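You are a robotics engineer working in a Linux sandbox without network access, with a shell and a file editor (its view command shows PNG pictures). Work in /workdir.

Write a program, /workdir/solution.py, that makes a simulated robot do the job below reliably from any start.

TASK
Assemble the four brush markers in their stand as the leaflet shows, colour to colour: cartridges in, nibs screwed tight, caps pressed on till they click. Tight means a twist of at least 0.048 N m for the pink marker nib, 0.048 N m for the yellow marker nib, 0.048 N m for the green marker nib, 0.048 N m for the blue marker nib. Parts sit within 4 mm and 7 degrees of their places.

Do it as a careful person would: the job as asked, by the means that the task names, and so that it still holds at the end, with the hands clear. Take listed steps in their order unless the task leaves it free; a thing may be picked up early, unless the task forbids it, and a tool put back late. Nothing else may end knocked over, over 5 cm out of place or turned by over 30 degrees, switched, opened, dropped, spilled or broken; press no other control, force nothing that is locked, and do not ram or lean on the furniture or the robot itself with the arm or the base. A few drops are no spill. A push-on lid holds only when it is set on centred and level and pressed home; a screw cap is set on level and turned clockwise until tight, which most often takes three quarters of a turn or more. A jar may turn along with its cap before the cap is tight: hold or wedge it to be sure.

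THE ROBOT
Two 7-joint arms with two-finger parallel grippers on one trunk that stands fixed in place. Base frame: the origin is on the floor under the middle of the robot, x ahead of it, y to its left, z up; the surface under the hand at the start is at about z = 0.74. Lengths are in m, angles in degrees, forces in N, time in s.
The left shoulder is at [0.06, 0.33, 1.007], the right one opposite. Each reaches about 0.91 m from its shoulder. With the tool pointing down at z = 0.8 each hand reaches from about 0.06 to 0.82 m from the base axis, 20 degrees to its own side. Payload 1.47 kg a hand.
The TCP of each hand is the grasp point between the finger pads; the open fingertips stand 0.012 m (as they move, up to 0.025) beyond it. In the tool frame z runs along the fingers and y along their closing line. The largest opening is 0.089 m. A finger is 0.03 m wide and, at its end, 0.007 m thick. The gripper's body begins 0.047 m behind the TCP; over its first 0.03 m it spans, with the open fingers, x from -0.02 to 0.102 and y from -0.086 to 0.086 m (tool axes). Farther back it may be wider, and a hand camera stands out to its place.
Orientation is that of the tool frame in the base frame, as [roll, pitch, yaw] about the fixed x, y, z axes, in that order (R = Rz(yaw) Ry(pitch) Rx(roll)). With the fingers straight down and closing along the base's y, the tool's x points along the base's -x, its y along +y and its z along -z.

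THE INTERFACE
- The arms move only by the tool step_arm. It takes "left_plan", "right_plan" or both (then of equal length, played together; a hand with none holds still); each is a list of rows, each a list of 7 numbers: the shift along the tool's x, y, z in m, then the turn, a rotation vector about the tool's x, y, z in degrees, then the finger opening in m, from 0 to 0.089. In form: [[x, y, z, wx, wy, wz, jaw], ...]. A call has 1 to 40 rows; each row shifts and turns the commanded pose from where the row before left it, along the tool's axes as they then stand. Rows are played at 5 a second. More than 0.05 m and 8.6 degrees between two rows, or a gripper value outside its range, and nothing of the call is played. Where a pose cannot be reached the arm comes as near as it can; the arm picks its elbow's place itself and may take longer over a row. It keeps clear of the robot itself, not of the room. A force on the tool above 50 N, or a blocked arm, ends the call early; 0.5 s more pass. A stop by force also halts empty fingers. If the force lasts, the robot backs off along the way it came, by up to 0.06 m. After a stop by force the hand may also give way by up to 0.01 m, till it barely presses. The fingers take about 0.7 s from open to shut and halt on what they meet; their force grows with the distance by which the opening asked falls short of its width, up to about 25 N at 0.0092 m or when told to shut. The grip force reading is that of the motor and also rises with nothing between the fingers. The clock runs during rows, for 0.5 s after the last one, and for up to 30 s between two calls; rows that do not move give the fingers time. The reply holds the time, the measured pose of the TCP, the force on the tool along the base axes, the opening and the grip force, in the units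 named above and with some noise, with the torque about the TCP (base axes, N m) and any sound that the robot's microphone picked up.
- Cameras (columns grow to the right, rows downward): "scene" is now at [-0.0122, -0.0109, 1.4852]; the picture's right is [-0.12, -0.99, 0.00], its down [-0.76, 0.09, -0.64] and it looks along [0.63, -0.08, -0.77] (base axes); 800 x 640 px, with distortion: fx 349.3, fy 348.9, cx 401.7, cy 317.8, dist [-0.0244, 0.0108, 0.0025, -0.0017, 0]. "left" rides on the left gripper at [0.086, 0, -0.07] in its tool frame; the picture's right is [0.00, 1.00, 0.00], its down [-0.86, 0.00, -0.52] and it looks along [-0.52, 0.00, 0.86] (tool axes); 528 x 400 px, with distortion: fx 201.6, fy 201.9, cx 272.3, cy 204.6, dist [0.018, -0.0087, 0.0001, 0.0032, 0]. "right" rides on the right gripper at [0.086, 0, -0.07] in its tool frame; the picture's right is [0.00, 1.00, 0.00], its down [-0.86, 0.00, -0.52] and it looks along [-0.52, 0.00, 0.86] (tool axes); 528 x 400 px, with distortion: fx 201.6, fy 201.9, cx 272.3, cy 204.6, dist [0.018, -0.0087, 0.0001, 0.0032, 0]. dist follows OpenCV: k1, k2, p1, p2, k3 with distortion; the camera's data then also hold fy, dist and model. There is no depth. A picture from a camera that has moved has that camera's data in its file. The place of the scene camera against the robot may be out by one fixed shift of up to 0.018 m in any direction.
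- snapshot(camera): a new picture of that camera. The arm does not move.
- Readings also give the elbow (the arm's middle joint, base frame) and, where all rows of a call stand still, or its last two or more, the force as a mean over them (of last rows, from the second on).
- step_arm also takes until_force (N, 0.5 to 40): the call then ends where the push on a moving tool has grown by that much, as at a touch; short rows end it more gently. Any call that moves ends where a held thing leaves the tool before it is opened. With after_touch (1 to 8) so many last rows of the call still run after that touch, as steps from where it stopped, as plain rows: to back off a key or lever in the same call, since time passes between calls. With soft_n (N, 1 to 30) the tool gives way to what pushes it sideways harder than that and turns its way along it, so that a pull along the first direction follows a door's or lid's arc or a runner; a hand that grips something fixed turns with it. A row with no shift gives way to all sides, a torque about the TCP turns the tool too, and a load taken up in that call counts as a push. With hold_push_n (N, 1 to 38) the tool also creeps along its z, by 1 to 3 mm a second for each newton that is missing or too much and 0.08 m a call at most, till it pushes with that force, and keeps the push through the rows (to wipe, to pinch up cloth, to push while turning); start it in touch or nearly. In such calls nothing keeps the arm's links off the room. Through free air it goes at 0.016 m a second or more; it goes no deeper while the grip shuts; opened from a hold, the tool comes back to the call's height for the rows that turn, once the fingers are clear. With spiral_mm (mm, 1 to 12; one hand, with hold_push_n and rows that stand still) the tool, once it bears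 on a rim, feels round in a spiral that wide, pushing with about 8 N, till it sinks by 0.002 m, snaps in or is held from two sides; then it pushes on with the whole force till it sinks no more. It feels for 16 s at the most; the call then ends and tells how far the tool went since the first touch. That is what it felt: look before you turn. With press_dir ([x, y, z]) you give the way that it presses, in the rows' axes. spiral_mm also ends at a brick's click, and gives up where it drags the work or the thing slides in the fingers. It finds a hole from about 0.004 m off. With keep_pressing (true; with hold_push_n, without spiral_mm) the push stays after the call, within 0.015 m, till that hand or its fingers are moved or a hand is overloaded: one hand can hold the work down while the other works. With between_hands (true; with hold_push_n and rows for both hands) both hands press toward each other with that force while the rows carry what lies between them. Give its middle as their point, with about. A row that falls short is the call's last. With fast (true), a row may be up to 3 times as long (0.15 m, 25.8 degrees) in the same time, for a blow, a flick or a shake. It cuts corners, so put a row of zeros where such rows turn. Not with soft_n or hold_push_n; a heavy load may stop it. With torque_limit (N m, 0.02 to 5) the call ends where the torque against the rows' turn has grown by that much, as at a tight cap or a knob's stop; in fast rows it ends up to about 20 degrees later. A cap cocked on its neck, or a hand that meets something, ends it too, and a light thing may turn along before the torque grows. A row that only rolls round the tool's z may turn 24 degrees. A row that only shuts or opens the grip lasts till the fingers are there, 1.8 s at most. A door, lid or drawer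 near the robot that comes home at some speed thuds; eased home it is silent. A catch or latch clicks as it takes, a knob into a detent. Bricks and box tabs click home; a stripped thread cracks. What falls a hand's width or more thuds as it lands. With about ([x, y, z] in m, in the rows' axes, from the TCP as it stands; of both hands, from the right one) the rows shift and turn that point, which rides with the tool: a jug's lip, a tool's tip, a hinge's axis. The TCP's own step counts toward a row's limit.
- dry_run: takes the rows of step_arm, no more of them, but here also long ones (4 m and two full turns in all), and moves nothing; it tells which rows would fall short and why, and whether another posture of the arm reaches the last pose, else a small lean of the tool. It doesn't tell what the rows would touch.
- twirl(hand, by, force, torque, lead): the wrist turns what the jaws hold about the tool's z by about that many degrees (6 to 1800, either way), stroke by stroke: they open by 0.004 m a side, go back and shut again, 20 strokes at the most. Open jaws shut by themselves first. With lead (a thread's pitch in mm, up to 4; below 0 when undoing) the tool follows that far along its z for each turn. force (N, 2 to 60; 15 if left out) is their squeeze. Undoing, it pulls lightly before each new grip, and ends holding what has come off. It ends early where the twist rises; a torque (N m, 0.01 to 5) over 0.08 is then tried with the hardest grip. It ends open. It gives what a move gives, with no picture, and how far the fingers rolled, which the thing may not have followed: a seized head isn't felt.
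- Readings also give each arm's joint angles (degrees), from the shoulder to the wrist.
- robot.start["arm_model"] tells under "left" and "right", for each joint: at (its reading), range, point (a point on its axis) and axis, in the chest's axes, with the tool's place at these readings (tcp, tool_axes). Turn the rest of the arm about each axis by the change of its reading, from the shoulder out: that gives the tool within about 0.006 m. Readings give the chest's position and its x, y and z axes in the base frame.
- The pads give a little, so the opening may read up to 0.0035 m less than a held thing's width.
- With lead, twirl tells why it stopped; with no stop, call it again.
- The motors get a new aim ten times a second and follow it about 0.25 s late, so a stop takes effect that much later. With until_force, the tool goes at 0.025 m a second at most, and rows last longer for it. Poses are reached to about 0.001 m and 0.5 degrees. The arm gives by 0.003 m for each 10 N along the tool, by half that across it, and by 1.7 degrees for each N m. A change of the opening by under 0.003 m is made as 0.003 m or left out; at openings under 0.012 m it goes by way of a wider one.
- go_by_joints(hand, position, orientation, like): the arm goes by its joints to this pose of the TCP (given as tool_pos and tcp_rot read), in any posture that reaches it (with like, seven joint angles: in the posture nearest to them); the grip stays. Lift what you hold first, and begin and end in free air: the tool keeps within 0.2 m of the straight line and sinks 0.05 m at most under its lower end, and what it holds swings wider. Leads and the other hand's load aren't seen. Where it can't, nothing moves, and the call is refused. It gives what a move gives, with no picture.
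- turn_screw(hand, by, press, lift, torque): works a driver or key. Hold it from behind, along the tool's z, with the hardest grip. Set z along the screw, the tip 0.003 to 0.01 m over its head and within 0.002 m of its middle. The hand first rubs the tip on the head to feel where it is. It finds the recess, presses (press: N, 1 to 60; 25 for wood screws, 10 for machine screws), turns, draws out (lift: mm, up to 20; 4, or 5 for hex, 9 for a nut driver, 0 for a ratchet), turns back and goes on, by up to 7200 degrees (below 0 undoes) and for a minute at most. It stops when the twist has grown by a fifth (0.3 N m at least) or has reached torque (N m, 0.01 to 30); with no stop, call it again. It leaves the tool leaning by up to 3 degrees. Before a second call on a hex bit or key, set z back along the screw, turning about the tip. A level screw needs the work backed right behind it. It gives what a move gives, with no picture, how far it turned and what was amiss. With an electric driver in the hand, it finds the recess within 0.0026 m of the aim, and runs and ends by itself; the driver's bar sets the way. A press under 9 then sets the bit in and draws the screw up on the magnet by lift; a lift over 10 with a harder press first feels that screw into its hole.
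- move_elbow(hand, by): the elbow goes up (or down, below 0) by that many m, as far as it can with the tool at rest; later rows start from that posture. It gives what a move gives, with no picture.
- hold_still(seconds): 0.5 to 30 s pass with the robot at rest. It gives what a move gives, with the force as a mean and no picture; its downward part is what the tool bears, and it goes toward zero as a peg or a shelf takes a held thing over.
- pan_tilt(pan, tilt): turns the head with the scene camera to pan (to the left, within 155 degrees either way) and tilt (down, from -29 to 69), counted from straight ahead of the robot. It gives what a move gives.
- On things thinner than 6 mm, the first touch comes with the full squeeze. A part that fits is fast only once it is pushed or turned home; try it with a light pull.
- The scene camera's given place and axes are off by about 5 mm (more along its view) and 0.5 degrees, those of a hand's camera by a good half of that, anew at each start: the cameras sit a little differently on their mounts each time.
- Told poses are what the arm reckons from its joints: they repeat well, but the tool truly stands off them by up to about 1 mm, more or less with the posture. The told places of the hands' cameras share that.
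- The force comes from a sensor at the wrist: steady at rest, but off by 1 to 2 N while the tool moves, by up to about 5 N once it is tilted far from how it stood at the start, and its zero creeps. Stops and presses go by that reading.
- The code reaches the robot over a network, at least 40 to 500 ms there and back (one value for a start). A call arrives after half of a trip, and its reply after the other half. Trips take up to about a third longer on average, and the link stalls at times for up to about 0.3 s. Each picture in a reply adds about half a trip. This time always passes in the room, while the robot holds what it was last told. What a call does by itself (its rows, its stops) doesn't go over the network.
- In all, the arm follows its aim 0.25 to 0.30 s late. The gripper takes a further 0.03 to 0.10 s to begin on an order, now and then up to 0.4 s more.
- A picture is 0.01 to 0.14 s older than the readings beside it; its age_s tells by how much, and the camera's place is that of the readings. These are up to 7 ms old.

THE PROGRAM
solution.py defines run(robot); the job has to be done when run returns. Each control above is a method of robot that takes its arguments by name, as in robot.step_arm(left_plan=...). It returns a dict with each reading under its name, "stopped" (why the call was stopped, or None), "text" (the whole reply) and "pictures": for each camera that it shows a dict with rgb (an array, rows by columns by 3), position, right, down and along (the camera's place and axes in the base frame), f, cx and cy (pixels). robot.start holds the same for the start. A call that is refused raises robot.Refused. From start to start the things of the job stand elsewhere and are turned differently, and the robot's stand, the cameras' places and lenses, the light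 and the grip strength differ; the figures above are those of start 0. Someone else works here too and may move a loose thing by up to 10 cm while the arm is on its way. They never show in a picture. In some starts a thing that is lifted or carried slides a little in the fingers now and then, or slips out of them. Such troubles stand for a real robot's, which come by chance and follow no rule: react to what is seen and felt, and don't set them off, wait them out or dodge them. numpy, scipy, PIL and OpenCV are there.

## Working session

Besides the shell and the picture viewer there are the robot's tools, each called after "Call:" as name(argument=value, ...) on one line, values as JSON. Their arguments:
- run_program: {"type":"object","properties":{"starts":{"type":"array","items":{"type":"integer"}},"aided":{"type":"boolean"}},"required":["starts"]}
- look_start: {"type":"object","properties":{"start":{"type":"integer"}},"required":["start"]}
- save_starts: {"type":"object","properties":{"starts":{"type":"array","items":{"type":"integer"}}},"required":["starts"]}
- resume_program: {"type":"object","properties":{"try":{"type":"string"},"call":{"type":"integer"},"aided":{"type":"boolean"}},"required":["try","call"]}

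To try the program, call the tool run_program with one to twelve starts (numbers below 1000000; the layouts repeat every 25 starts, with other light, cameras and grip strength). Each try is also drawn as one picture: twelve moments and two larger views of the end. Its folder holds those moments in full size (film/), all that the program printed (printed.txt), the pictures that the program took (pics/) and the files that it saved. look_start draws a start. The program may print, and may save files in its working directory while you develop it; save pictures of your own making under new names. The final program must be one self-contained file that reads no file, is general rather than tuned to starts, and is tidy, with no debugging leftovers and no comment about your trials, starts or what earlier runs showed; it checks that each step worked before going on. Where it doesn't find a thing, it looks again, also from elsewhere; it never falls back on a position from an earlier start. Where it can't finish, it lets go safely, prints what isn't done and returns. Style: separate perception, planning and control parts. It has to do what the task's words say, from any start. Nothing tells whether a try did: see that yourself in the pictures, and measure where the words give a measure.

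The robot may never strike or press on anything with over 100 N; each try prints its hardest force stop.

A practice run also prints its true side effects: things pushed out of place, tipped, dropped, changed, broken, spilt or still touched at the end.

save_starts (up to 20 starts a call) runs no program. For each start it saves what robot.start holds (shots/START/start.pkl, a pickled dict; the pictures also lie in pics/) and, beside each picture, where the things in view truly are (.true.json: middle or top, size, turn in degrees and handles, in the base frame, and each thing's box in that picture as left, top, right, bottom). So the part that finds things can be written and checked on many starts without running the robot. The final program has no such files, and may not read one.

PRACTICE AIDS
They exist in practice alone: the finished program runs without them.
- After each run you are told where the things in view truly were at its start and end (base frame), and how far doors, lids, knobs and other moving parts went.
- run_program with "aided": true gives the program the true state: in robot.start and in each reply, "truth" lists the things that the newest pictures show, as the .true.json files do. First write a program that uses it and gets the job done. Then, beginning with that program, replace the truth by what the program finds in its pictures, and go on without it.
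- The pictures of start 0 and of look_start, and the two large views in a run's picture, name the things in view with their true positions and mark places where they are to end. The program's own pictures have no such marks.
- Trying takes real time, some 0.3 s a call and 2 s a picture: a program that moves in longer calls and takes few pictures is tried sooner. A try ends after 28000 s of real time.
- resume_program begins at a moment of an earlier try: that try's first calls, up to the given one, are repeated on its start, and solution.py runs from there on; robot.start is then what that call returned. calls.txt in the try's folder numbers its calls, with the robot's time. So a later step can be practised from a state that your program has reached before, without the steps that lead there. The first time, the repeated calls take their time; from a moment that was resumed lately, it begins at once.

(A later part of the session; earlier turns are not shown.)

Call:
run_program(starts=[300,301,303,305,306,308,313,316,317,319], aided=true)

```text
start 300: the program ran to its end; ended at 2432 s after 1788 calls; force stops 0; side effects: none; picture: runs/026_start300/film.png
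truly, at the start (base frame, m): marker stand middle [0.522, -0.08, 0.759], turned -96.0 degrees; pink marker barrel middle [0.608, 0.285, 0.785], turned -90.0 degrees; pink ink cartridge middle [0.493, 0.225, 0.775], turned -90.0 degrees; yellow marker barrel middle [0.608, 0.165, 0.785], turned -90.0 degrees; yellow ink cartridge middle [0.493, 0.285, 0.775], turned -90.0 degrees; green marker barrel middle [0.608, 0.345, 0.785], turned -90.0 degrees; green ink cartridge middle [0.493, 0.165, 0.775], turned -90.0 degrees; blue marker barrel middle [0.608, 0.225, 0.785], turned -90.0 degrees; blue ink cartridge middle [0.493, 0.345, 0.775], turned -90.0 degrees; pink marker nib middle [0.64, -0.439, 0.759], turned 115.0 degrees; pink marker cap middle [0.54, -0.454, 0.759], turned 120.0 degrees; yellow marker nib middle [0.688, -0.333, 0.759], turned 179.0 degrees; yellow marker cap middle [0.667, -0.275, 0.759], turned -84.0 degrees; green marker nib middle [0.468, -0.378, 0.759], turned -82.0 degrees; green marker cap middle [0.565, -0.346, 0.759], turned -170.0 degrees; blue marker nib middle [0.566, -0.28, 0.759], turned -29.0 degrees
truly, at the end (base frame, m): marker stand middle [0.521, -0.079, 0.759], turned -96.0 degrees; pink marker barrel middle [0.54, 0.016, 0.793], turned -160.0 degrees; yellow marker barrel middle [0.532, -0.048, 0.793], turned -119.0 degrees; green marker barrel middle [0.526, -0.111, 0.793], turned -132.0 degrees; blue marker barrel middle [0.52, -0.175, 0.793], turned -114.0 degrees; pink marker nib middle [0.54, 0.016, 0.858], turned 155.0 degrees; pink marker cap middle [0.54, 0.016, 0.876], turned 162.0 degrees; yellow marker nib middle [0.532, -0.048, 0.858], turned 151.0 degrees; yellow marker cap middle [0.532, -0.048,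 0.876], turned 129.0 degrees; green marker nib middle [0.526, -0.111, 0.858], turned -43.0 degrees; green marker cap middle [0.526, -0.111, 0.876], turned 151.0 degrees; blue marker nib middle [0.52, -0.175, 0.858], turned -68.0 degrees; blue marker cap middle [0.52, -0.175, 0.876], turned -119.0 degrees; nib board middle [0.553, -0.365, 0.748], turned -90.0 degrees; barrel board middle [0.553, 0.255, 0.75], turned -90.0 degrees
11 All four markers are assembled.

start 301: the program ran to its end; ended at 2575 s after 1790 calls; force stops 0; side effects: none; picture: runs/026_start301/film.png
truly, at the start (base frame, m): marker stand middle [0.693, -0.017, 0.759], turned -99.0 degrees; pink marker barrel middle [0.758, 0.335, 0.785], turned -90.0 degrees; pink ink cartridge middle [0.643, 0.275, 0.775], turned -90.0 degrees; yellow marker barrel middle [0.758, 0.215, 0.785], turned -90.0 degrees; yellow ink cartridge middle [0.643, 0.335, 0.775], turned -90.0 degrees; green marker barrel middle [0.758, 0.395, 0.785], turned -90.0 degrees; green ink cartridge middle [0.643, 0.215, 0.775], turned -90.0 degrees; blue marker barrel middle [0.758, 0.275, 0.785], turned -90.0 degrees; blue ink cartridge middle [0.643, 0.395, 0.775], turned -90.0 degrees; pink marker nib middle [0.643, -0.283, 0.759], turned -44.0 degrees; pink marker cap middle [0.756, -0.368, 0.77], turned -96.0 degrees; yellow marker nib middle [0.62, -0.441, 0.759], turned -32.0 degrees; yellow marker cap middle [0.755, -0.274, 0.759], turned 72.0 degrees; green marker nib middle [0.701, -0.32, 0.759], turned 36.0 degrees; green marker cap middle [0.697, -0.389, 0.759], turned 87.0 degrees; blue marker nib middle [0.615, -0.325, 0.759], turned 81.0 degrees
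truly, at the end (base frame, m): marker stand middle [0.693, -0.017, 0.759], turned -99.0 degrees; pink marker barrel middle [0.715, 0.077, 0.793], turned -124.0 degrees; yellow marker barrel middle [0.689, 0.011, 0.788], turned -168.0 degrees; yellow ink cartridge middle [0.643, 0.335, 0.775], turned -90.0 degrees; green marker barrel middle [0.696, -0.05, 0.793], turned -132.0 degrees; green ink cartridge middle [0.668, 0.004, 0.809], turned -143.0 degrees; blue marker barrel middle [0.686, -0.113, 0.793], turned -110.0 degrees; pink marker nib middle [0.715, 0.077, 0.862], turned 161.0 degrees; pink marker cap middle [0.756, -0.368, 0.77], turned -96.0 degrees; yellow marker nib middle [0.62, -0.441, 0.759], turned -32.0 degrees; yellow marker cap middle [0.755, -0.274, 0.759], turned 72.0 degrees; green marker nib middle [0.701, -0.32, 0.759], turned 36.0 degrees; green marker cap middle [0.697, -0.389, 0.759], turned 87.0 degrees; blue marker nib middle [0.686, -0.113, 0.858], turned -22.0 degrees; blue marker cap middle [0.787, -0.352, 0.759], turned 174.0 degrees
31 Not done: pink: nib screwed tight; pink: cap set on; pink: cap pressed home; yellow: barrel in the s

start 303: the program ran to its end; ended at 1765 s after 1237 calls; force stops 0; side effects: none; picture: runs/026_start303/film.png
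truly, at the start (base frame, m): marker stand middle [0.618, -0.055, 0.759], turned -90.0 degrees; pink marker barrel middle [0.658, 0.285, 0.785], turned -90.0 degrees; pink ink cartridge middle [0.543, 0.225, 0.775], turned -90.0 degrees; yellow marker barrel middle [0.658, 0.165, 0.785], turned -90.0 degrees; yellow ink cartridge middle [0.543, 0.285, 0.775], turned -90.0 degrees; green marker barrel middle [0.658, 0.345, 0.785], turned -90.0 degrees; green ink cartridge middle [0.543, 0.165, 0.775], turned -90.0 degrees; blue marker barrel middle [0.658, 0.225, 0.785], turned -90.0 degrees; blue ink cartridge middle [0.543, 0.345, 0.775], turned -90.0 degrees; pink marker nib middle [0.737, -0.457, 0.759], turned 138.0 degrees; pink marker cap middle [0.725, -0.377, 0.759], turned 91.0 degrees; yellow marker nib middle [0.615, -0.339, 0.759], turned 170.0 degrees; yellow marker cap middle [0.543, -0.309, 0.759], turned -108.0 degrees; green marker nib middle [0.636, -0.283, 0.759], turned -114.0 degrees; green marker cap middle [0.525, -0.452, 0.759], turned -13.0 degrees; blue marker nib middle [0.663, -0.471, 0.759], turned 23.0 degrees
truly, at the end (base frame, m): marker stand middle [0.618, -0.055, 0.759], turned -90.0 degrees; pink marker barrel middle [0.626, 0.041, 0.793], turned -125.0 degrees; yellow marker barrel middle [0.626, -0.023, 0.793], turned -114.0 degrees; green marker barrel middle [0.626, -0.087, 0.793], turned -58.0 degrees; blue marker barrel middle [0.626, -0.151, 0.793], turned -90.0 degrees; pink marker nib middle [0.626, 0.041, 0.858], turned 149.0 degrees; pink marker cap middle [0.626, 0.041, 0.876], turned 173.0 degrees; yellow marker nib middle [0.626, -0.023, 0.858], turned 162.0 degrees; yellow marker cap middle [0.626, -0.023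, 0.877], turned 10.0 degrees; green marker nib middle [0.626, -0.087, 0.858], turned -39.0 degrees; green marker cap middle [0.626, -0.087, 0.876], turned -44.0 degrees; blue marker nib middle [0.626, -0.151, 0.858], turned -107.0 degrees; blue marker cap middle [0.626, -0.151, 0.876], turned 142.0 degrees; nib board middle [0.616, -0.36, 0.748], turned -89.0 degrees
6 All four markers are assembled.

start 305: the program ran to its end; ended at 1871 s after 1316 calls; force stops 0; side effects: none; picture: runs/026_start305/film.png
truly, at the start (base frame, m): marker stand middle [0.509, -0.081, 0.759], turned -89.0 degrees; pink marker barrel middle [0.558, 0.285, 0.785], turned -90.0 degrees; pink ink cartridge middle [0.443, 0.225, 0.775], turned -90.0 degrees; yellow marker barrel middle [0.558, 0.165, 0.785], turned -90.0 degrees; yellow ink cartridge middle [0.443, 0.285, 0.775], turned -90.0 degrees; green marker barrel middle [0.558, 0.345, 0.785], turned -90.0 degrees; green ink cartridge middle [0.443, 0.165, 0.775], turned -90.0 degrees; blue marker barrel middle [0.558, 0.225, 0.785], turned -90.0 degrees; blue ink cartridge middle [0.443, 0.345, 0.775], turned -90.0 degrees; pink marker nib middle [0.593, -0.432, 0.759], turned -156.0 degrees; pink marker cap middle [0.492, -0.302, 0.759], turned 66.0 degrees; yellow marker nib middle [0.617, -0.386, 0.759], turned 161.0 degrees; yellow marker cap middle [0.388, -0.301, 0.759], turned -15.0 degrees; green marker nib middle [0.409, -0.451, 0.759], turned -1.0 degrees; green marker cap middle [0.408, -0.34, 0.759], turned -135.0 degrees; blue marker nib middle [0.636, -0.477, 0.759], turned 146.0 degrees
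truly, at the end (base frame, m): marker stand middle [0.509, -0.081, 0.759], turned -89.0 degrees; pink marker barrel middle [0.515, 0.015, 0.793], turned -132.0 degrees; yellow marker barrel middle [0.516, -0.048, 0.793], turned -120.0 degrees; green marker barrel middle [0.518, -0.113, 0.793], turned -79.0 degrees; green ink cartridge middle [0.518, -0.112, 0.819], turned -91.0 degrees; blue marker barrel middle [0.519, -0.177, 0.793], turned -33.0 degrees; pink marker nib middle [0.515, 0.015, 0.858], turned 148.0 degrees; pink marker cap middle [0.515, 0.015, 0.876], turned 158.0 degrees; yellow marker nib middle [0.516, -0.048, 0.858], turned 161.0 degrees; yellow marker cap middle [0.516, -0.048, 0.876], turned 150.0 degrees; green marker nib middle [0.427, 0.115, 0.75], turned -91.0 degrees; green marker cap middle [0.408, -0.34, 0.759], turned 136.0 degrees; blue marker nib middle [0.519, -0.177, 0.858], turned -90.0 degrees; blue marker cap middle [0.672, -0.121, 0.75], turned -164.0 degrees; nib board middle [0.503, -0.365, 0.748], turned -90.0 degrees; barrel board middle [0.503, 0.255, 0.75], turned -90.0 degrees
17 Not done: green: nib set on; green: nib screwed tight; green: cap set on; green: cap pressed home; b

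start 306: the program ran to its end; ended at 2278 s after 1401 calls; force stops 0; side effects: none; picture: runs/026_start306/film.png
truly, at the start (base frame, m): marker stand middle [0.482, 0.019, 0.759], turned -98.0 degrees; pink marker barrel middle [0.558, 0.385, 0.785], turned -90.0 degrees; pink ink cartridge middle [0.443, 0.325, 0.775], turned -90.0 degrees; yellow marker barrel middle [0.558, 0.265, 0.785], turned -90.0 degrees; yellow ink cartridge middle [0.443, 0.385, 0.775], turned -90.0 degrees; green marker barrel middle [0.558, 0.445, 0.785], turned -90.0 degrees; green ink cartridge middle [0.443, 0.265, 0.775], turned -90.0 degrees; blue marker barrel middle [0.558, 0.325, 0.785], turned -90.0 degrees; blue ink cartridge middle [0.443, 0.445, 0.775], turned -90.0 degrees; pink marker nib middle [0.544, -0.066, 0.75], turned -65.0 degrees; pink marker cap middle [0.502, -0.389, 0.759], turned 93.0 degrees; yellow marker nib middle [0.537, -0.315, 0.759], turned 139.0 degrees; yellow marker cap middle [0.409, -0.362, 0.759], turned 77.0 degrees; green marker nib middle [0.624, -0.31, 0.759], turned 88.0 degrees; green marker cap middle [0.453, -0.321, 0.759], turned 120.0 degrees; blue marker nib middle [0.64, -0.269, 0.759], turned 75.0 degrees
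truly, at the end (base frame, m): marker stand middle [0.482, 0.019, 0.759], turned -97.0 degrees; pink marker barrel middle [0.502, 0.113, 0.793], turned -131.0 degrees; yellow marker barrel middle [0.495, 0.05, 0.793], turned -114.0 degrees; green marker barrel middle [0.486, -0.013, 0.793], turned -145.0 degrees; blue marker barrel middle [0.478, -0.077, 0.793], turned -164.0 degrees; pink marker nib middle [0.502, 0.113, 0.858], turned 82.0 degrees; pink marker cap middle [0.502, 0.113, 0.876], turned 179.0 degrees; yellow marker nib middle [0.495, 0.05, 0.858], turned 112.0 degrees; yellow marker cap middle [0.495, 0.05, 0.876], turned 176.0 degrees; green marker nib middle [0.486, -0.013, 0.858], turned -61.0 degrees; green marker cap middle [0.486, -0.013, 0.876], turned 179.0 degrees; blue marker nib middle [0.478, -0.077, 0.858], turned -56.0 degrees; blue marker cap middle [0.478, -0.077, 0.876], turned -12.0 degrees; barrel board middle [0.503, 0.355, 0.75], turned -90.0 degrees; nib board middle [0.503, -0.264, 0.748], turned -90.0 degrees
7 All four markers are assembled.

start 308: the program ran to its end; ended at 1683 s after 1229 calls; force stops 0; side effects: none; picture: runs/026_start308/film.png
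truly, at the start (base frame, m): marker stand middle [0.69, 0.078, 0.759], turned -100.0 degrees; pink marker barrel middle [0.758, 0.435, 0.785], turned -90.0 degrees; pink ink cartridge middle [0.643, 0.375, 0.775], turned -90.0 degrees; yellow marker barrel middle [0.758, 0.315, 0.785], turned -90.0 degrees; yellow ink cartridge middle [0.643, 0.435, 0.775], turned -90.0 degrees; green marker barrel middle [0.758, 0.495, 0.785], turned -90.0 degrees; green ink cartridge middle [0.643, 0.315, 0.775], turned -90.0 degrees; blue marker barrel middle [0.758, 0.375, 0.785], turned -90.0 degrees; blue ink cartridge middle [0.643, 0.495, 0.775], turned -90.0 degrees; pink marker nib middle [0.808, -0.146, 0.759], turned 89.0 degrees; pink marker cap middle [0.599, -0.134, 0.759], turned 67.0 degrees; yellow marker nib middle [0.804, -0.324, 0.759], turned 165.0 degrees; yellow marker cap middle [0.731, -0.285, 0.759], turned 87.0 degrees; green marker nib middle [0.613, -0.28, 0.759], turned 100.0 degrees; green marker cap middle [0.603, -0.333, 0.759], turned 16.0 degrees; blue marker nib middle [0.671, -0.339, 0.759], turned 45.0 degrees
truly, at the end (base frame, m): marker stand middle [0.69, 0.077, 0.759], turned -100.0 degrees; pink marker barrel middle [0.714, 0.17, 0.793], turned -113.0 degrees; yellow marker barrel middle [0.703, 0.108, 0.793], turned -112.0 degrees; green marker barrel middle [0.692, 0.044, 0.793], turned -134.0 degrees; blue marker barrel middle [0.68, -0.018, 0.793], turned -126.0 degrees; pink marker nib middle [0.714, 0.17, 0.858], turned -164.0 degrees; pink marker cap middle [0.714, 0.17, 0.876], turned -170.0 degrees; yellow marker nib middle [0.703, 0.108, 0.858], turned 157.0 degrees; yellow marker cap middle [0.703, 0.108, 0.876],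 turned 51.0 degrees; green marker nib middle [0.692, 0.044, 0.858], turned -87.0 degrees; green marker cap middle [0.692, 0.044, 0.876], turned -89.0 degrees; blue marker nib middle [0.68, -0.018, 0.858], turned -112.0 degrees; blue marker cap middle [0.68, -0.018, 0.876], turned 165.0 degrees
8 All four markers are assembled.

start 313: the program ran to its end; ended at 2502 s after 1709 calls; force stops 0; side effects: none; picture: runs/026_start313/film.png
truly, at the start (base frame, m): marker stand middle [0.556, 0.027, 0.759], turned -85.0 degrees; pink marker barrel middle [0.608, 0.385, 0.785], turned -90.0 degrees; pink ink cartridge middle [0.493, 0.325, 0.775], turned -90.0 degrees; yellow marker barrel middle [0.608, 0.265, 0.785], turned -90.0 degrees; yellow ink cartridge middle [0.493, 0.385, 0.775], turned -90.0 degrees; green marker barrel middle [0.608, 0.445, 0.785], turned -90.0 degrees; green ink cartridge middle [0.493, 0.265, 0.775], turned -90.0 degrees; blue marker barrel middle [0.608, 0.325, 0.785], turned -90.0 degrees; blue ink cartridge middle [0.493, 0.445, 0.775], turned -90.0 degrees; pink marker nib middle [0.436, -0.259, 0.759], turned -69.0 degrees; pink marker cap middle [0.442, -0.311, 0.759], turned -106.0 degrees; yellow marker nib middle [0.659, -0.34, 0.759], turned -92.0 degrees; yellow marker cap middle [0.52, -0.216, 0.759], turned -44.0 degrees; green marker nib middle [0.499, -0.367, 0.759], turned 21.0 degrees; green marker cap middle [0.657, -0.264, 0.759], turned -42.0 degrees; blue marker nib middle [0.542, -0.338, 0.759], turned -69.0 degrees
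truly, at the end (base frame, m): marker stand middle [0.556, 0.027, 0.759], turned -85.0 degrees; pink marker barrel middle [0.555, 0.124, 0.793], turned -125.0 degrees; yellow marker barrel middle [0.593, 0.105, 0.82], turned -116.0 degrees; yellow ink cartridge middle [0.493, 0.385, 0.775], turned -90.0 degrees; green marker barrel middle [0.567, -0.003, 0.793], turned -105.0 degrees; blue marker barrel middle [0.573, -0.068, 0.793], turned -83.0 degrees; pink marker nib middle [0.555, 0.124, 0.858], turned 100.0 degrees; pink marker cap middle [0.555, 0.124, 0.876], turned -120.0 degrees; yellow marker nib middle [0.657, -0.34, 0.759], turned -178.0 degrees; yellow marker cap middle [0.52, -0.216, 0.759], turned -138.0 degrees; green marker nib middle [0.567, -0.003, 0.858], turned -68.0 degrees; green marker cap middle [0.567, -0.003, 0.876], turned -84.0 degrees; blue marker nib middle [0.573, -0.068, 0.858], turned -67.0 degrees; blue marker cap middle [0.573, -0.068, 0.876], turned -122.0 degrees; barrel board middle [0.553, 0.355, 0.75], turned -90.0 degrees; nib board middle [0.538, -0.257, 0.748], turned -91.0 degrees
11 Not done: yellow: barrel in the stand; yellow: cartridge in; yellow: nib set on; yellow: nib screwed

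start 316: the program ran to its end; ended at 2461 s after 1559 calls; force stops 0; side effects: none; picture: runs/026_start316/film.png
truly, at the start (base frame, m): marker stand middle [0.547, -0.114, 0.759], turned -90.0 degrees; pink marker barrel middle [0.608, 0.235, 0.785], turned -90.0 degrees; pink ink cartridge middle [0.493, 0.175, 0.775], turned -90.0 degrees; yellow marker barrel middle [0.608, 0.115, 0.785], turned -90.0 degrees; yellow ink cartridge middle [0.493, 0.235, 0.775], turned -90.0 degrees; green marker barrel middle [0.608, 0.295, 0.785], turned -90.0 degrees; green ink cartridge middle [0.493, 0.115, 0.775], turned -90.0 degrees; blue marker barrel middle [0.608, 0.175, 0.785], turned -90.0 degrees; blue ink cartridge middle [0.493, 0.295, 0.775], turned -90.0 degrees; pink marker nib middle [0.651, -0.423, 0.759], turned 149.0 degrees; pink marker cap middle [0.542, -0.432, 0.759], turned 26.0 degrees; yellow marker nib middle [0.527, -0.391, 0.759], turned -99.0 degrees; yellow marker cap middle [0.667, -0.469, 0.759], turned 81.0 degrees; green marker nib middle [0.65, -0.53, 0.759], turned -96.0 degrees; green marker cap middle [0.483, -0.512, 0.759], turned 118.0 degrees; blue marker nib middle [0.54, -0.521, 0.759], turned 35.0 degrees
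truly, at the end (base frame, m): marker stand middle [0.547, -0.114, 0.759], turned -90.0 degrees; pink marker barrel middle [0.555, -0.018, 0.793], turned -124.0 degrees; yellow marker barrel middle [0.555, -0.082, 0.793], turned 175.0 degrees; green marker barrel middle [0.555, -0.146, 0.793], turned -50.0 degrees; green ink cartridge middle [0.531, -0.096, 0.809], turned 175.0 degrees; blue marker barrel middle [0.555, -0.21, 0.793], turned 168.0 degrees; pink marker nib middle [0.555, -0.018, 0.858], turned 108.0 degrees; pink marker cap middle [0.555, -0.018, 0.876], turned 149.0 degrees; yellow marker nib middle [0.555, -0.082, 0.862], turned 155.0 degrees; yellow marker cap middle [0.667, -0.469, 0.759], turned 92.0 degrees; green marker nib middle [0.65, -0.53, 0.759], turned -106.0 degrees; green marker cap middle [0.483, -0.512, 0.759], turned 115.0 degrees; blue marker nib middle [0.555, -0.21, 0.858], turned 130.0 degrees; blue marker cap middle [0.555, -0.21, 0.876], turned 131.0 degrees; nib board middle [0.553, -0.413, 0.748], turned -86.0 degrees
17 Not done: yellow: nib screwed tight; yellow: cap set on; yellow: cap pressed home; green: cartridge

start 317: the program ran to its end; ended at 2297 s after 1437 calls; force stops 0; side effects: none; picture: runs/026_start317/film.png
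truly, at the start (base frame, m): marker stand middle [0.637, -0.031, 0.759], turned -98.0 degrees; pink marker barrel middle [0.708, 0.335, 0.785], turned -90.0 degrees; pink ink cartridge middle [0.593, 0.275, 0.775], turned -90.0 degrees; yellow marker barrel middle [0.708, 0.215, 0.785], turned -90.0 degrees; yellow ink cartridge middle [0.593, 0.335, 0.775], turned -90.0 degrees; green marker barrel middle [0.708, 0.395, 0.785], turned -90.0 degrees; green ink cartridge middle [0.593, 0.215, 0.775], turned -90.0 degrees; blue marker barrel middle [0.708, 0.275, 0.785], turned -90.0 degrees; blue ink cartridge middle [0.593, 0.395, 0.775], turned -90.0 degrees; pink marker nib middle [0.733, -0.301, 0.759], turned 30.0 degrees; pink marker cap middle [0.642, -0.273, 0.759], turned -1.0 degrees; yellow marker nib middle [0.537, -0.299, 0.759], turned -126.0 degrees; yellow marker cap middle [0.651, -0.343, 0.759], turned 36.0 degrees; green marker nib middle [0.748, -0.513, 0.749], turned -50.0 degrees; green marker cap middle [0.748, -0.351, 0.759], turned -24.0 degrees; blue marker nib middle [0.581, -0.402, 0.759], turned 45.0 degrees
truly, at the end (base frame, m): marker stand middle [0.637, -0.031, 0.759], turned -98.0 degrees; pink marker barrel middle [0.658, 0.063, 0.793], turned -115.0 degrees; pink ink cartridge middle [0.796, 0.073, 0.746], turned -69.0 degrees; yellow marker barrel middle [0.649, -0.001, 0.793], turned -115.0 degrees; green marker barrel middle [0.64, -0.064, 0.793], turned -139.0 degrees; blue marker barrel middle [0.631, -0.127, 0.793], turned 128.0 degrees; pink marker nib middle [0.733, -0.301, 0.759], turned 30.0 degrees; pink marker cap middle [0.643, -0.272, 0.759], turned -1.0 degrees; yellow marker nib middle [0.649, -0.001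, 0.858], turned 158.0 degrees; yellow marker cap middle [0.649, -0.001, 0.876], turned 99.0 degrees; green marker nib middle [0.64, -0.064, 0.858], turned -31.0 degrees; green marker cap middle [0.64, -0.064, 0.876], turned 174.0 degrees; blue marker nib middle [0.631, -0.127, 0.858], turned -88.0 degrees; blue marker cap middle [0.631, -0.127, 0.876], turned 101.0 degrees
14 Not done: pink: cartridge in; pink: nib set on; pink: nib screwed tight; pink: cap set on; pink: cap

start 319: the program ran to its end; ended at 2116 s after 1408 calls; force stops 0; side effects: mr barrel yellow on the floor; picture: runs/026_start319/film.png
truly, at the start (base frame, m): marker stand middle [0.534, 0.022, 0.759], turned -88.0 degrees; pink marker barrel middle [0.608, 0.385, 0.785], turned -90.0 degrees; pink ink cartridge middle [0.493, 0.325, 0.775], turned -90.0 degrees; yellow marker barrel middle [0.608, 0.265, 0.785], turned -90.0 degrees; yellow ink cartridge middle [0.493, 0.385, 0.775], turned -90.0 degrees; green marker barrel middle [0.608, 0.445, 0.785], turned -90.0 degrees; green ink cartridge middle [0.493, 0.265, 0.775], turned -90.0 degrees; blue marker barrel middle [0.608, 0.325, 0.785], turned -90.0 degrees; blue ink cartridge middle [0.493, 0.445, 0.775], turned -90.0 degrees; pink marker nib middle [0.669, -0.29, 0.759], turned -158.0 degrees; pink marker cap middle [0.435, -0.275, 0.759], turned 105.0 degrees; yellow marker nib middle [0.646, -0.203, 0.759], turned -135.0 degrees; yellow marker cap middle [0.446, -0.198, 0.759], turned 80.0 degrees; green marker nib middle [0.584, -0.31, 0.759], turned 162.0 degrees; green marker cap middle [0.569, -0.177, 0.759], turned -171.0 degrees; blue marker nib middle [0.593, -0.379, 0.759], turned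 -55.0 degrees
truly, at the end (base frame, m): marker stand middle [0.534, 0.022, 0.759], turned -88.0 degrees; pink marker barrel middle [0.539, 0.119, 0.793], turned -122.0 degrees; yellow marker barrel middle [0.428, 0.036, 0.01], turned -81.0 degrees; yellow ink cartridge middle [0.493, 0.385, 0.775], turned -90.0 degrees; green marker barrel middle [0.543, -0.01, 0.793], turned -124.0 degrees; blue marker barrel middle [0.545, -0.074, 0.793], turned -97.0 degrees; pink marker nib middle [0.539, 0.119, 0.858], turned 158.0 degrees; pink marker cap middle [0.539, 0.119, 0.876], turned 171.0 degrees; yellow marker nib middle [0.644, -0.202, 0.759], turned 145.0 degrees; yellow marker cap middle [0.444, -0.198, 0.759], turned 163.0 degrees; green marker nib middle [0.543, -0.01, 0.858], turned 175.0 degrees; green marker cap middle [0.543, -0.01, 0.876], turned 140.0 degrees; blue marker nib middle [0.545, -0.074, 0.858], turned 144.0 degrees; blue marker cap middle [0.545, -0.074, 0.876], turned 169.0 degrees; barrel board middle [0.553, 0.355, 0.75], turned -90.0 degrees; nib board middle [0.542, -0.259, 0.748], turned -90.0 degrees
7 Not done: yellow: barrel in the stand; yellow: cartridge in; yellow: nib set on; yellow: nib screwed
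```

```bash
cd /workdir; ls; ls runs | tail -20; wc -l src/*; cat src/10_model.py
```

```text
dev
pics
runs
shots
solution.py
src
start0
025_start202
025_start203
025_start204
025_start207
025_start208
025_start209
025_start210
025_start212
025_start214
025_start216
026_start300
026_start301
026_start303
026_start305
026_start306
026_start308
026_start313
026_start316
026_start317
026_start319
   402 src/10_model.py
   743 src/20_perception.py
   494 src/30_planning.py
   205 src/40_control.py
   472 src/50_job.py
  2316 total
"""Assemble four brush markers in their stand: barrels, cartridges, nibs, caps.

The file has five parts: the shapes of the things and of the hand, perception,
planning, control, and the job that ties them together. Lengths are in metres
and angles in degrees; a pose is a 4 x 4 matrix in the base frame.
"""
import collections
import contextlib
import functools
import itertools
from dataclasses import dataclass, field, replace

import cv2
import numpy as np
from scipy import ndimage
from scipy.spatial.transform import Rotation

# =============================================================================
# Geometry and shapes
# =============================================================================

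MM = 0.001
UP = np.array([0.0, 0.0, 1.0])
HANDS = ("left", "right")
COLOURS = ("pink", "yellow", "green", "blue")

TABLE_Z = 0.74
STAND_SIZE = np.array([260, 96, 38]) * MM
STAND_TOP = TABLE_Z + STAND_SIZE[2]
HOLE_DEPTH = 26 * MM
HOLE_FLOOR = STAND_TOP - HOLE_DEPTH
HOLE_RADIUS = 10.25 * MM
HOLES = np.array([(x, 8, 0) for x in (-96, -32, 32, 96)]) * MM
LABELS = HOLES - np.array([0, 40.5, 0]) * MM
BOARD_SIZE = np.array([300, 260]) * MM
SOCKET_BOARD_TOP, STUD_BOARD_TOP = TABLE_Z + 20 * MM, TABLE_Z + 9 * MM
STUDS = np.array([(x, y, 0) for x in (-60, 55) for y in (-90, -30, 30, 90)]) * MM
STUD_RADIUS, STUD_HEIGHT = 5.5 * MM, 7 * MM
LEAFLET_WIDTH, LEAFLET_SLANT, LEAFLET_LEAN = 0.42, 0.31, 23.0


class Setback(Exception):
    """A step did not work out; the job may try it again."""


class Slide(Setback):
    """A part has moved in the fingers and has to be taken anew."""


def unit(v):
    v = np.asarray(v, float)
    return v / np.linalg.norm(v, axis=-1, keepdims=True)


def dot(a, b):
    return np.sum(a * b, axis=-1)


def heading(azimuth):
    a = np.radians(azimuth)
    return np.stack([np.cos(a), np.sin(a), np.zeros_like(a)], axis=-1)


def azimuth_of(v):
    return np.degrees(np.arctan2(v[..., 1], v[..., 0]))


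def angle_between(a, b):
    return np.degrees(np.arccos(np.clip(dot(unit(a), unit(b)), -1, 1)))


def turn(vector):
    """Rotation matrix of a rotation vector."""
    return Rotation.from_rotvec(vector, degrees=True).as_matrix()


def frame(z, x):
    """Axes with the given z, and with x as near to the given one as can be."""
    z, x = np.broadcast_arrays(unit(z), np.asarray(x, float))
    x = unit(x - z * dot(x, z)[..., None])
    return np.stack([x, np.cross(z, x), z], axis=-1)


def leaning(azimuth, tilt):
    """Tool axes with the fingers tilted from straight down toward an azimuth, camera uppermost."""
    out, t = heading(azimuth), np.radians(tilt)[..., None]
    return frame(out * np.sin(t) - UP * np.cos(t), out * np.cos(t) + UP * np.sin(t))


def make_pose(position, axes=np.eye(3)):
    position, axes = np.asarray(position, float), np.asarray(axes, float)
    pose = np.zeros(np.broadcast_shapes(position.shape[:-1], axes.shape[:-2]) + (4, 4))
    pose[..., :3, :3], pose[..., :3, 3], pose[..., 3, 3] = axes, position, 1
    return pose


def shifted(pose, vector):
    return make_pose(pose[..., :3, 3] + vector, pose[..., :3, :3])


def transform(pose, points):
    """Points (n, 3) given in the frame of one pose or of many, in the outer frame."""
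    return points @ np.swapaxes(pose[..., :3, :3], -1, -2) + pose[..., None, :3, 3]


class Box:
    def __init__(self, pose, size):
        self.pose, self.half = pose, np.asarray(size, float) / 2
        self.centre, self.bound = pose[:3, 3], np.linalg.norm(self.half)

    @classmethod
    def between(cls, low, high):
        low, high = np.asarray(low, float), np.asarray(high, float)
        return cls(make_pose((low + high) / 2), np.abs(high - low))

    def placed(self, pose):
        return Box(pose @ self.pose, 2 * self.half)

    def distance(self, points):
        out = np.abs((points - self.centre) @ self.pose[:3, :3]) - self.half
        return np.linalg.norm(np.maximum(out, 0), axis=-1) + np.minimum(out.max(axis=-1), 0)

    def skin(self, spacing):
        """Points on the faces, no farther apart than the spacing."""
        ticks = [np.linspace(-1, 1, int(np.ceil(2 * h / spacing)) + 1) for h in self.half]
        grid = np.array(list(itertools.product(*ticks)))
        return transform(self.pose, grid[np.abs(grid).max(axis=1) == 1] * self.half)


class Rod:
    def __init__(self, start, end, radius):
        self.centre, self.axis = (start + end) / 2, unit(end - start)
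        self.half, self.radius = np.linalg.norm(end - start) / 2, radius
        self.bound = np.hypot(self.half, radius)

    def distance(self, points):
        v = points - self.centre
        along = v @ self.axis
        across = np.sqrt(np.maximum(dot(v, v) - along ** 2, 0)) - self.radius
        along = np.abs(along) - self.half
        outside = np.hypot(np.maximum(along, 0), np.maximum(across, 0))
        return outside + np.minimum(np.maximum(along, across), 0)


class Ball:
    def __init__(self, centre, radius):
        self.centre, self.bound = centre, radius

    def distance(self, points):
        return np.linalg.norm(points - self.centre, axis=-1) - self.bound


@dataclass(frozen=True, eq=False)
class Kind:
    """A solid of revolution. Stations count along its axis from its foot, the end that goes in first."""
    name: str
    sections: np.ndarray    # rows of (first station, last station, first radius, last radius)
    bands: np.ndarray       # rows of the stations between which it is not of its own colour
    handles: int = 1        # by how many of its sections, counted from the foot, the fingers can take it

    @property
    def length(self):
        return self.sections[-1, 1]

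    @property
    def radius(self):
        return self.sections[0, 2]

    @property
    def shank(self):
        """The length of its first section."""
        return self.sections[0, 1]

    def radius_at(self, stations):
        return np.interp(stations, self.sections[:, :2].ravel(), self.sections[:, 2:].ravel())

    def is_coloured(self, stations, margin=0.0):
        stations = np.asarray(stations)[..., None]
        return np.all((stations < self.bands[:, 0] - margin) | (stations > self.bands[:, 1] + margin), axis=-1)

    def topped(self, upper, station):
        """What shows of it with another part's foot at a station: a thin part goes into it, a wide one over it."""
        cut = station if upper.radius >= self.radius else self.length
        sections = [(s0, min(s1, cut), r0, r1) for s0, s1, r0, r1 in self.sections if s0 < cut]
        sections += [(max(s0 + station, cut), s1 + station, r0, r1) for s0, s1, r0, r1 in upper.sections]
        bands = [band for band in self.bands if band[0] < cut]
        bands += [band for band in upper.bands + station if band[0] > cut]
        return Kind("marker", np.array(sections), np.array(bands))


def define_kind(name, sections, bands, handles=1):
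    return Kind(name, np.array(sections) * MM, np.array(bands) * MM, handles)


BARREL = define_kind("barrel", [(0, 75, 9.75, 9.75), (75, 83, 7.5, 7.5)], bands=[(53, 73)])
CARTRIDGE = define_kind("cartridge", [(0, 62, 5.25, 5.25)], bands=[(1.5, 8), (54, 60.5)])
NIB = define_kind("nib", [(0, 26, 9.75, 9.75), (26, 34, 6.75, 6.75), (34, 41, 6.75, 3.5),
                          (41, 47, 3.3, 3.2), (47, 59, 3.2, 0.5)], bands=[(40.5, 44.5)], handles=2)
CAP = define_kind("cap", [(0, 43, 9.9, 9.25)], bands=[(2.5, 6)])
KINDS = (BARREL, CARTRIDGE, NIB, CAP)


@dataclass(frozen=True, eq=False)
class Step:
    """A step of the leaflet. Heights count from the floor of the stand's hole to the foot of the part."""
    name: str
    kind: Kind              # the part that it adds or works on
    shape: Kind             # the marker after the step
    mouth: float = 0.0      # above this the part can touch nothing
    narrows: float = 0.0    # from here down it has to be centred
    inside: float = 0.0     # if it stops below this it is in, even if it has slid a little in the fingers
    end: float = 0.0        # here the fingers let it go
    play: float = 1.5 * MM  # from this far off it still finds its way


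def define_steps():
    filled = BARREL.topped(CARTRIDGE, 36 * MM)
    tight = filled.topped(NIB, 76 * MM)
    capped = tight.topped(CAP, 102 * MM)
    return (Step("barrel in the stand", BARREL, BARREL, 26 * MM, 26 * MM, 16 * MM, 0.0),
            Step("cartridge in", CARTRIDGE, filled, 83 * MM, 83 * MM, 66 * MM, 52 * MM),
            Step("nib set on", NIB, filled.topped(NIB, 81.5 * MM), 98 * MM, 86 * MM, 91 * MM, 81.5 * MM),
            Step("nib screwed tight", NIB, tight, end=76 * MM),
            Step("cap set on", CAP, capped, 135 * MM, 110 * MM, 118 * MM, 102 * MM, play=3 * MM),
            Step("cap pressed home", CAP, capped, end=102 * MM))


STEPS = SET_BARREL, SET_CARTRIDGE, SET_NIB, TIGHTEN, SET_CAP, PRESS_CAP = define_steps()


@dataclass(frozen=True, eq=False)
class Part:
    kind: Kind
    colour: str
    foot: np.ndarray
    axis: np.ndarray
    handle: int = 0     # the section by which the fingers take it

    def __str__(self):
        return f"{self.colour} {self.kind.name}"

    def at(self, stations):
        return self.foot + np.multiply.outer(stations, self.axis)

    @property
    def middle(self):
        return self.at(self.kind.length / 2)

    @property
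    def width(self):
        """The opening of the fingers that hold it."""
        return 2 * self.kind.sections[self.handle, 2]

    @property
    def tilt(self):
        return angle_between(self.axis, UP)

    @property
    def lowest(self):
        sink = self.kind.sections[:, 2:].ravel() * np.sqrt(max(0.0, 1 - self.axis[2] ** 2))
        return (self.at(self.kind.sections[:, :2].ravel())[:, 2] - sink).min()

    @property
    def is_lying(self):
        return 45 < self.tilt < 135

    def moved(self, vector):
        return replace(self, foot=self.foot + vector)

    def reversed(self):
        return replace(self, foot=self.at(self.kind.length), axis=-self.axis)

    def placed(self, pose):
        return replace(self, foot=pose[:3, :3] @ self.foot + pose[:3, 3], axis=pose[:3, :3] @ self.axis)

    def solids(self):
        return [Rod(self.at(s0), self.at(s1), max(r0, r1)) for s0, s1, r0, r1 in self.kind.sections]


@dataclass(eq=False)
class Stand:
    """The stand. Its x runs along the row of holes and its y from the labels to the holes."""
    pose: np.ndarray    # of the middle of its top face
    order: tuple        # the colours of the labels along x

    def hole(self, colour):
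        return transform(self.pose, HOLES)[self.order.index(colour)]

    def solid(self):
        return slab(STAND_SIZE).placed(self.pose)


@dataclass(eq=False)
class Board:
    """A board on which parts are laid out: a thick one with sockets or a thin one with studs."""
    pose: np.ndarray    # of the middle of its top face
    studded: bool

    @property
    def size(self):
        return np.array([*BOARD_SIZE, self.pose[2, 3] - TABLE_Z])

    def solid(self):
        return slab(self.size).placed(self.pose)

    def studs(self):
        feet = transform(self.pose, STUDS) if self.studded else []
        return [Rod(foot, foot + STUD_HEIGHT * UP, STUD_RADIUS) for foot in feet]


def slab(size):
    """A box that hangs under the origin."""
    return Box(make_pose(-UP * size[2] / 2), size)


@dataclass(eq=False)
class Spot:
    """A patch of a part's colour that has not been made out yet."""
    colour: str
    place: np.ndarray
    solids: list


@dataclass(eq=False)
class World:
    """What is known of the table."""
    stand: Stand = None
    leaflet: Box = None
    boards: list = field(default_factory=list)
    loose: dict = field(default_factory=dict)       # parts by (kind, colour)
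    spots: list = field(default_factory=list)
    last_seen: dict = field(default_factory=dict)   # their places, kept when all else is looked at anew
    progress: dict = field(default_factory=lambda: dict.fromkeys(COLOURS, 0))   # steps done for each colour

    def note(self, part):
        self.loose[part.kind, part.colour] = part
        self.last_seen[part.kind, part.colour] = part.middle

    def marker(self, colour, steps=None):
        """The marker as it would stand upright in its hole after so many steps."""
        steps = self.progress[colour] if steps is None else steps
        return Part(STEPS[steps - 1].shape, colour, self.stand.hole(colour) - UP * HOLE_DEPTH, UP)

    def markers(self):
        return [self.marker(colour) for colour in COLOURS if self.progress[colour]]

    def loose_kinds(self, colour):
        built_in = {step.kind for step in STEPS[:self.progress[colour]]}
        return [kind for kind in KINDS if kind not in built_in]

    def ground(self):
        """What parts may lie on. Until the stand is found, all that may be on the table counts as ground."""
        top = TABLE_Z if self.stand else TABLE_Z + 0.12
        table = Box.between([-0.3, -1.2, TABLE_Z - 0.1], [1.5, 1.2, top])
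        return [table] + [thing.solid() for thing in (self.stand, *self.boards) if thing]

    def level_at(self, points):
        """The height of the highest ground under any of the points."""
        low = np.atleast_2d(points) * [1, 1, 0] + UP * (TABLE_Z - MM / 10)
        return max([TABLE_Z] + [box.centre[2] + box.half[2] for box in self.ground() if box.distance(low).min() < MM])

    def has_sockets_at(self, point):
        return abs(self.level_at(point) - SOCKET_BOARD_TOP) < MM

    def things(self):
        """The solids of all that stands or lies on the ground."""
        solids = [solid for part in (*self.loose.values(), *self.markers()) for solid in part.solids()]
        solids += [solid for spot in self.spots for solid in spot.solids]
        solids += [stud for board in self.boards for stud in board.studs()]
        return solids + ([self.leaflet] if self.leaflet else [])


# The hand, in the tool frame.
JAW_OPEN = 0.089
PAD_HALF_WIDTH = 15.2 * MM
PAD_LENGTH = 39 * MM
CAMERA_POSE = make_pose([0.086, 0, -0.07], frame([-0.517, 0, 0.856], [0, 1, 0]))


def fingertip(jaw):
    """How far the fingertips stand beyond the TCP; they swing on 55 mm links."""
    return (55 * np.sqrt(1 - (jaw / 0.110 - 0.149) ** 2) - 30.8) * MM


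def finger_boxes(jaw):
    """Per finger: its tip, its pad and the linkage behind, which widens in steps."""
    tip = fingertip(jaw) / MM
    steps = [(15.2, 0, 7, tip, tip - 19), (15.2, 0, 8.5, tip - 19, tip - 39), (17, 2, 26, tip - 39, tip - 50),
             (18, 4, 36, tip - 50, tip - 58), (19, 4, 44, tip - 58, -95)]
    return [[Box.between(np.array([-x, side * (jaw / MM / 2 + y0), z0]) * MM,
                         np.array([x, side * (jaw / MM / 2 + y1), z1]) * MM) for side in (-1, 1)]
            for x, y0, y1, z0, z1 in steps]


PALM = Box.between(np.array([-22, -52, -47]) * MM, np.array([34, 52, -100]) * MM)
MOTOR = Box.between(np.array([-39, -52, -100]) * MM, np.array([39, 52, -150]) * MM)
CAMERA_BODY = Box.between(np.array([72, -14, -62]) * MM, np.array([103, 14, -95]) * MM)
CAMERA_STALK = Box.between(np.array([34, -8, -85]) * MM, np.array([80, 8, -120]) * MM)


def hand_boxes(jaw):
    return [box for pair in finger_boxes(jaw) for box in pair] + [PALM, MOTOR, CAMERA_BODY, CAMERA_STALK]
```

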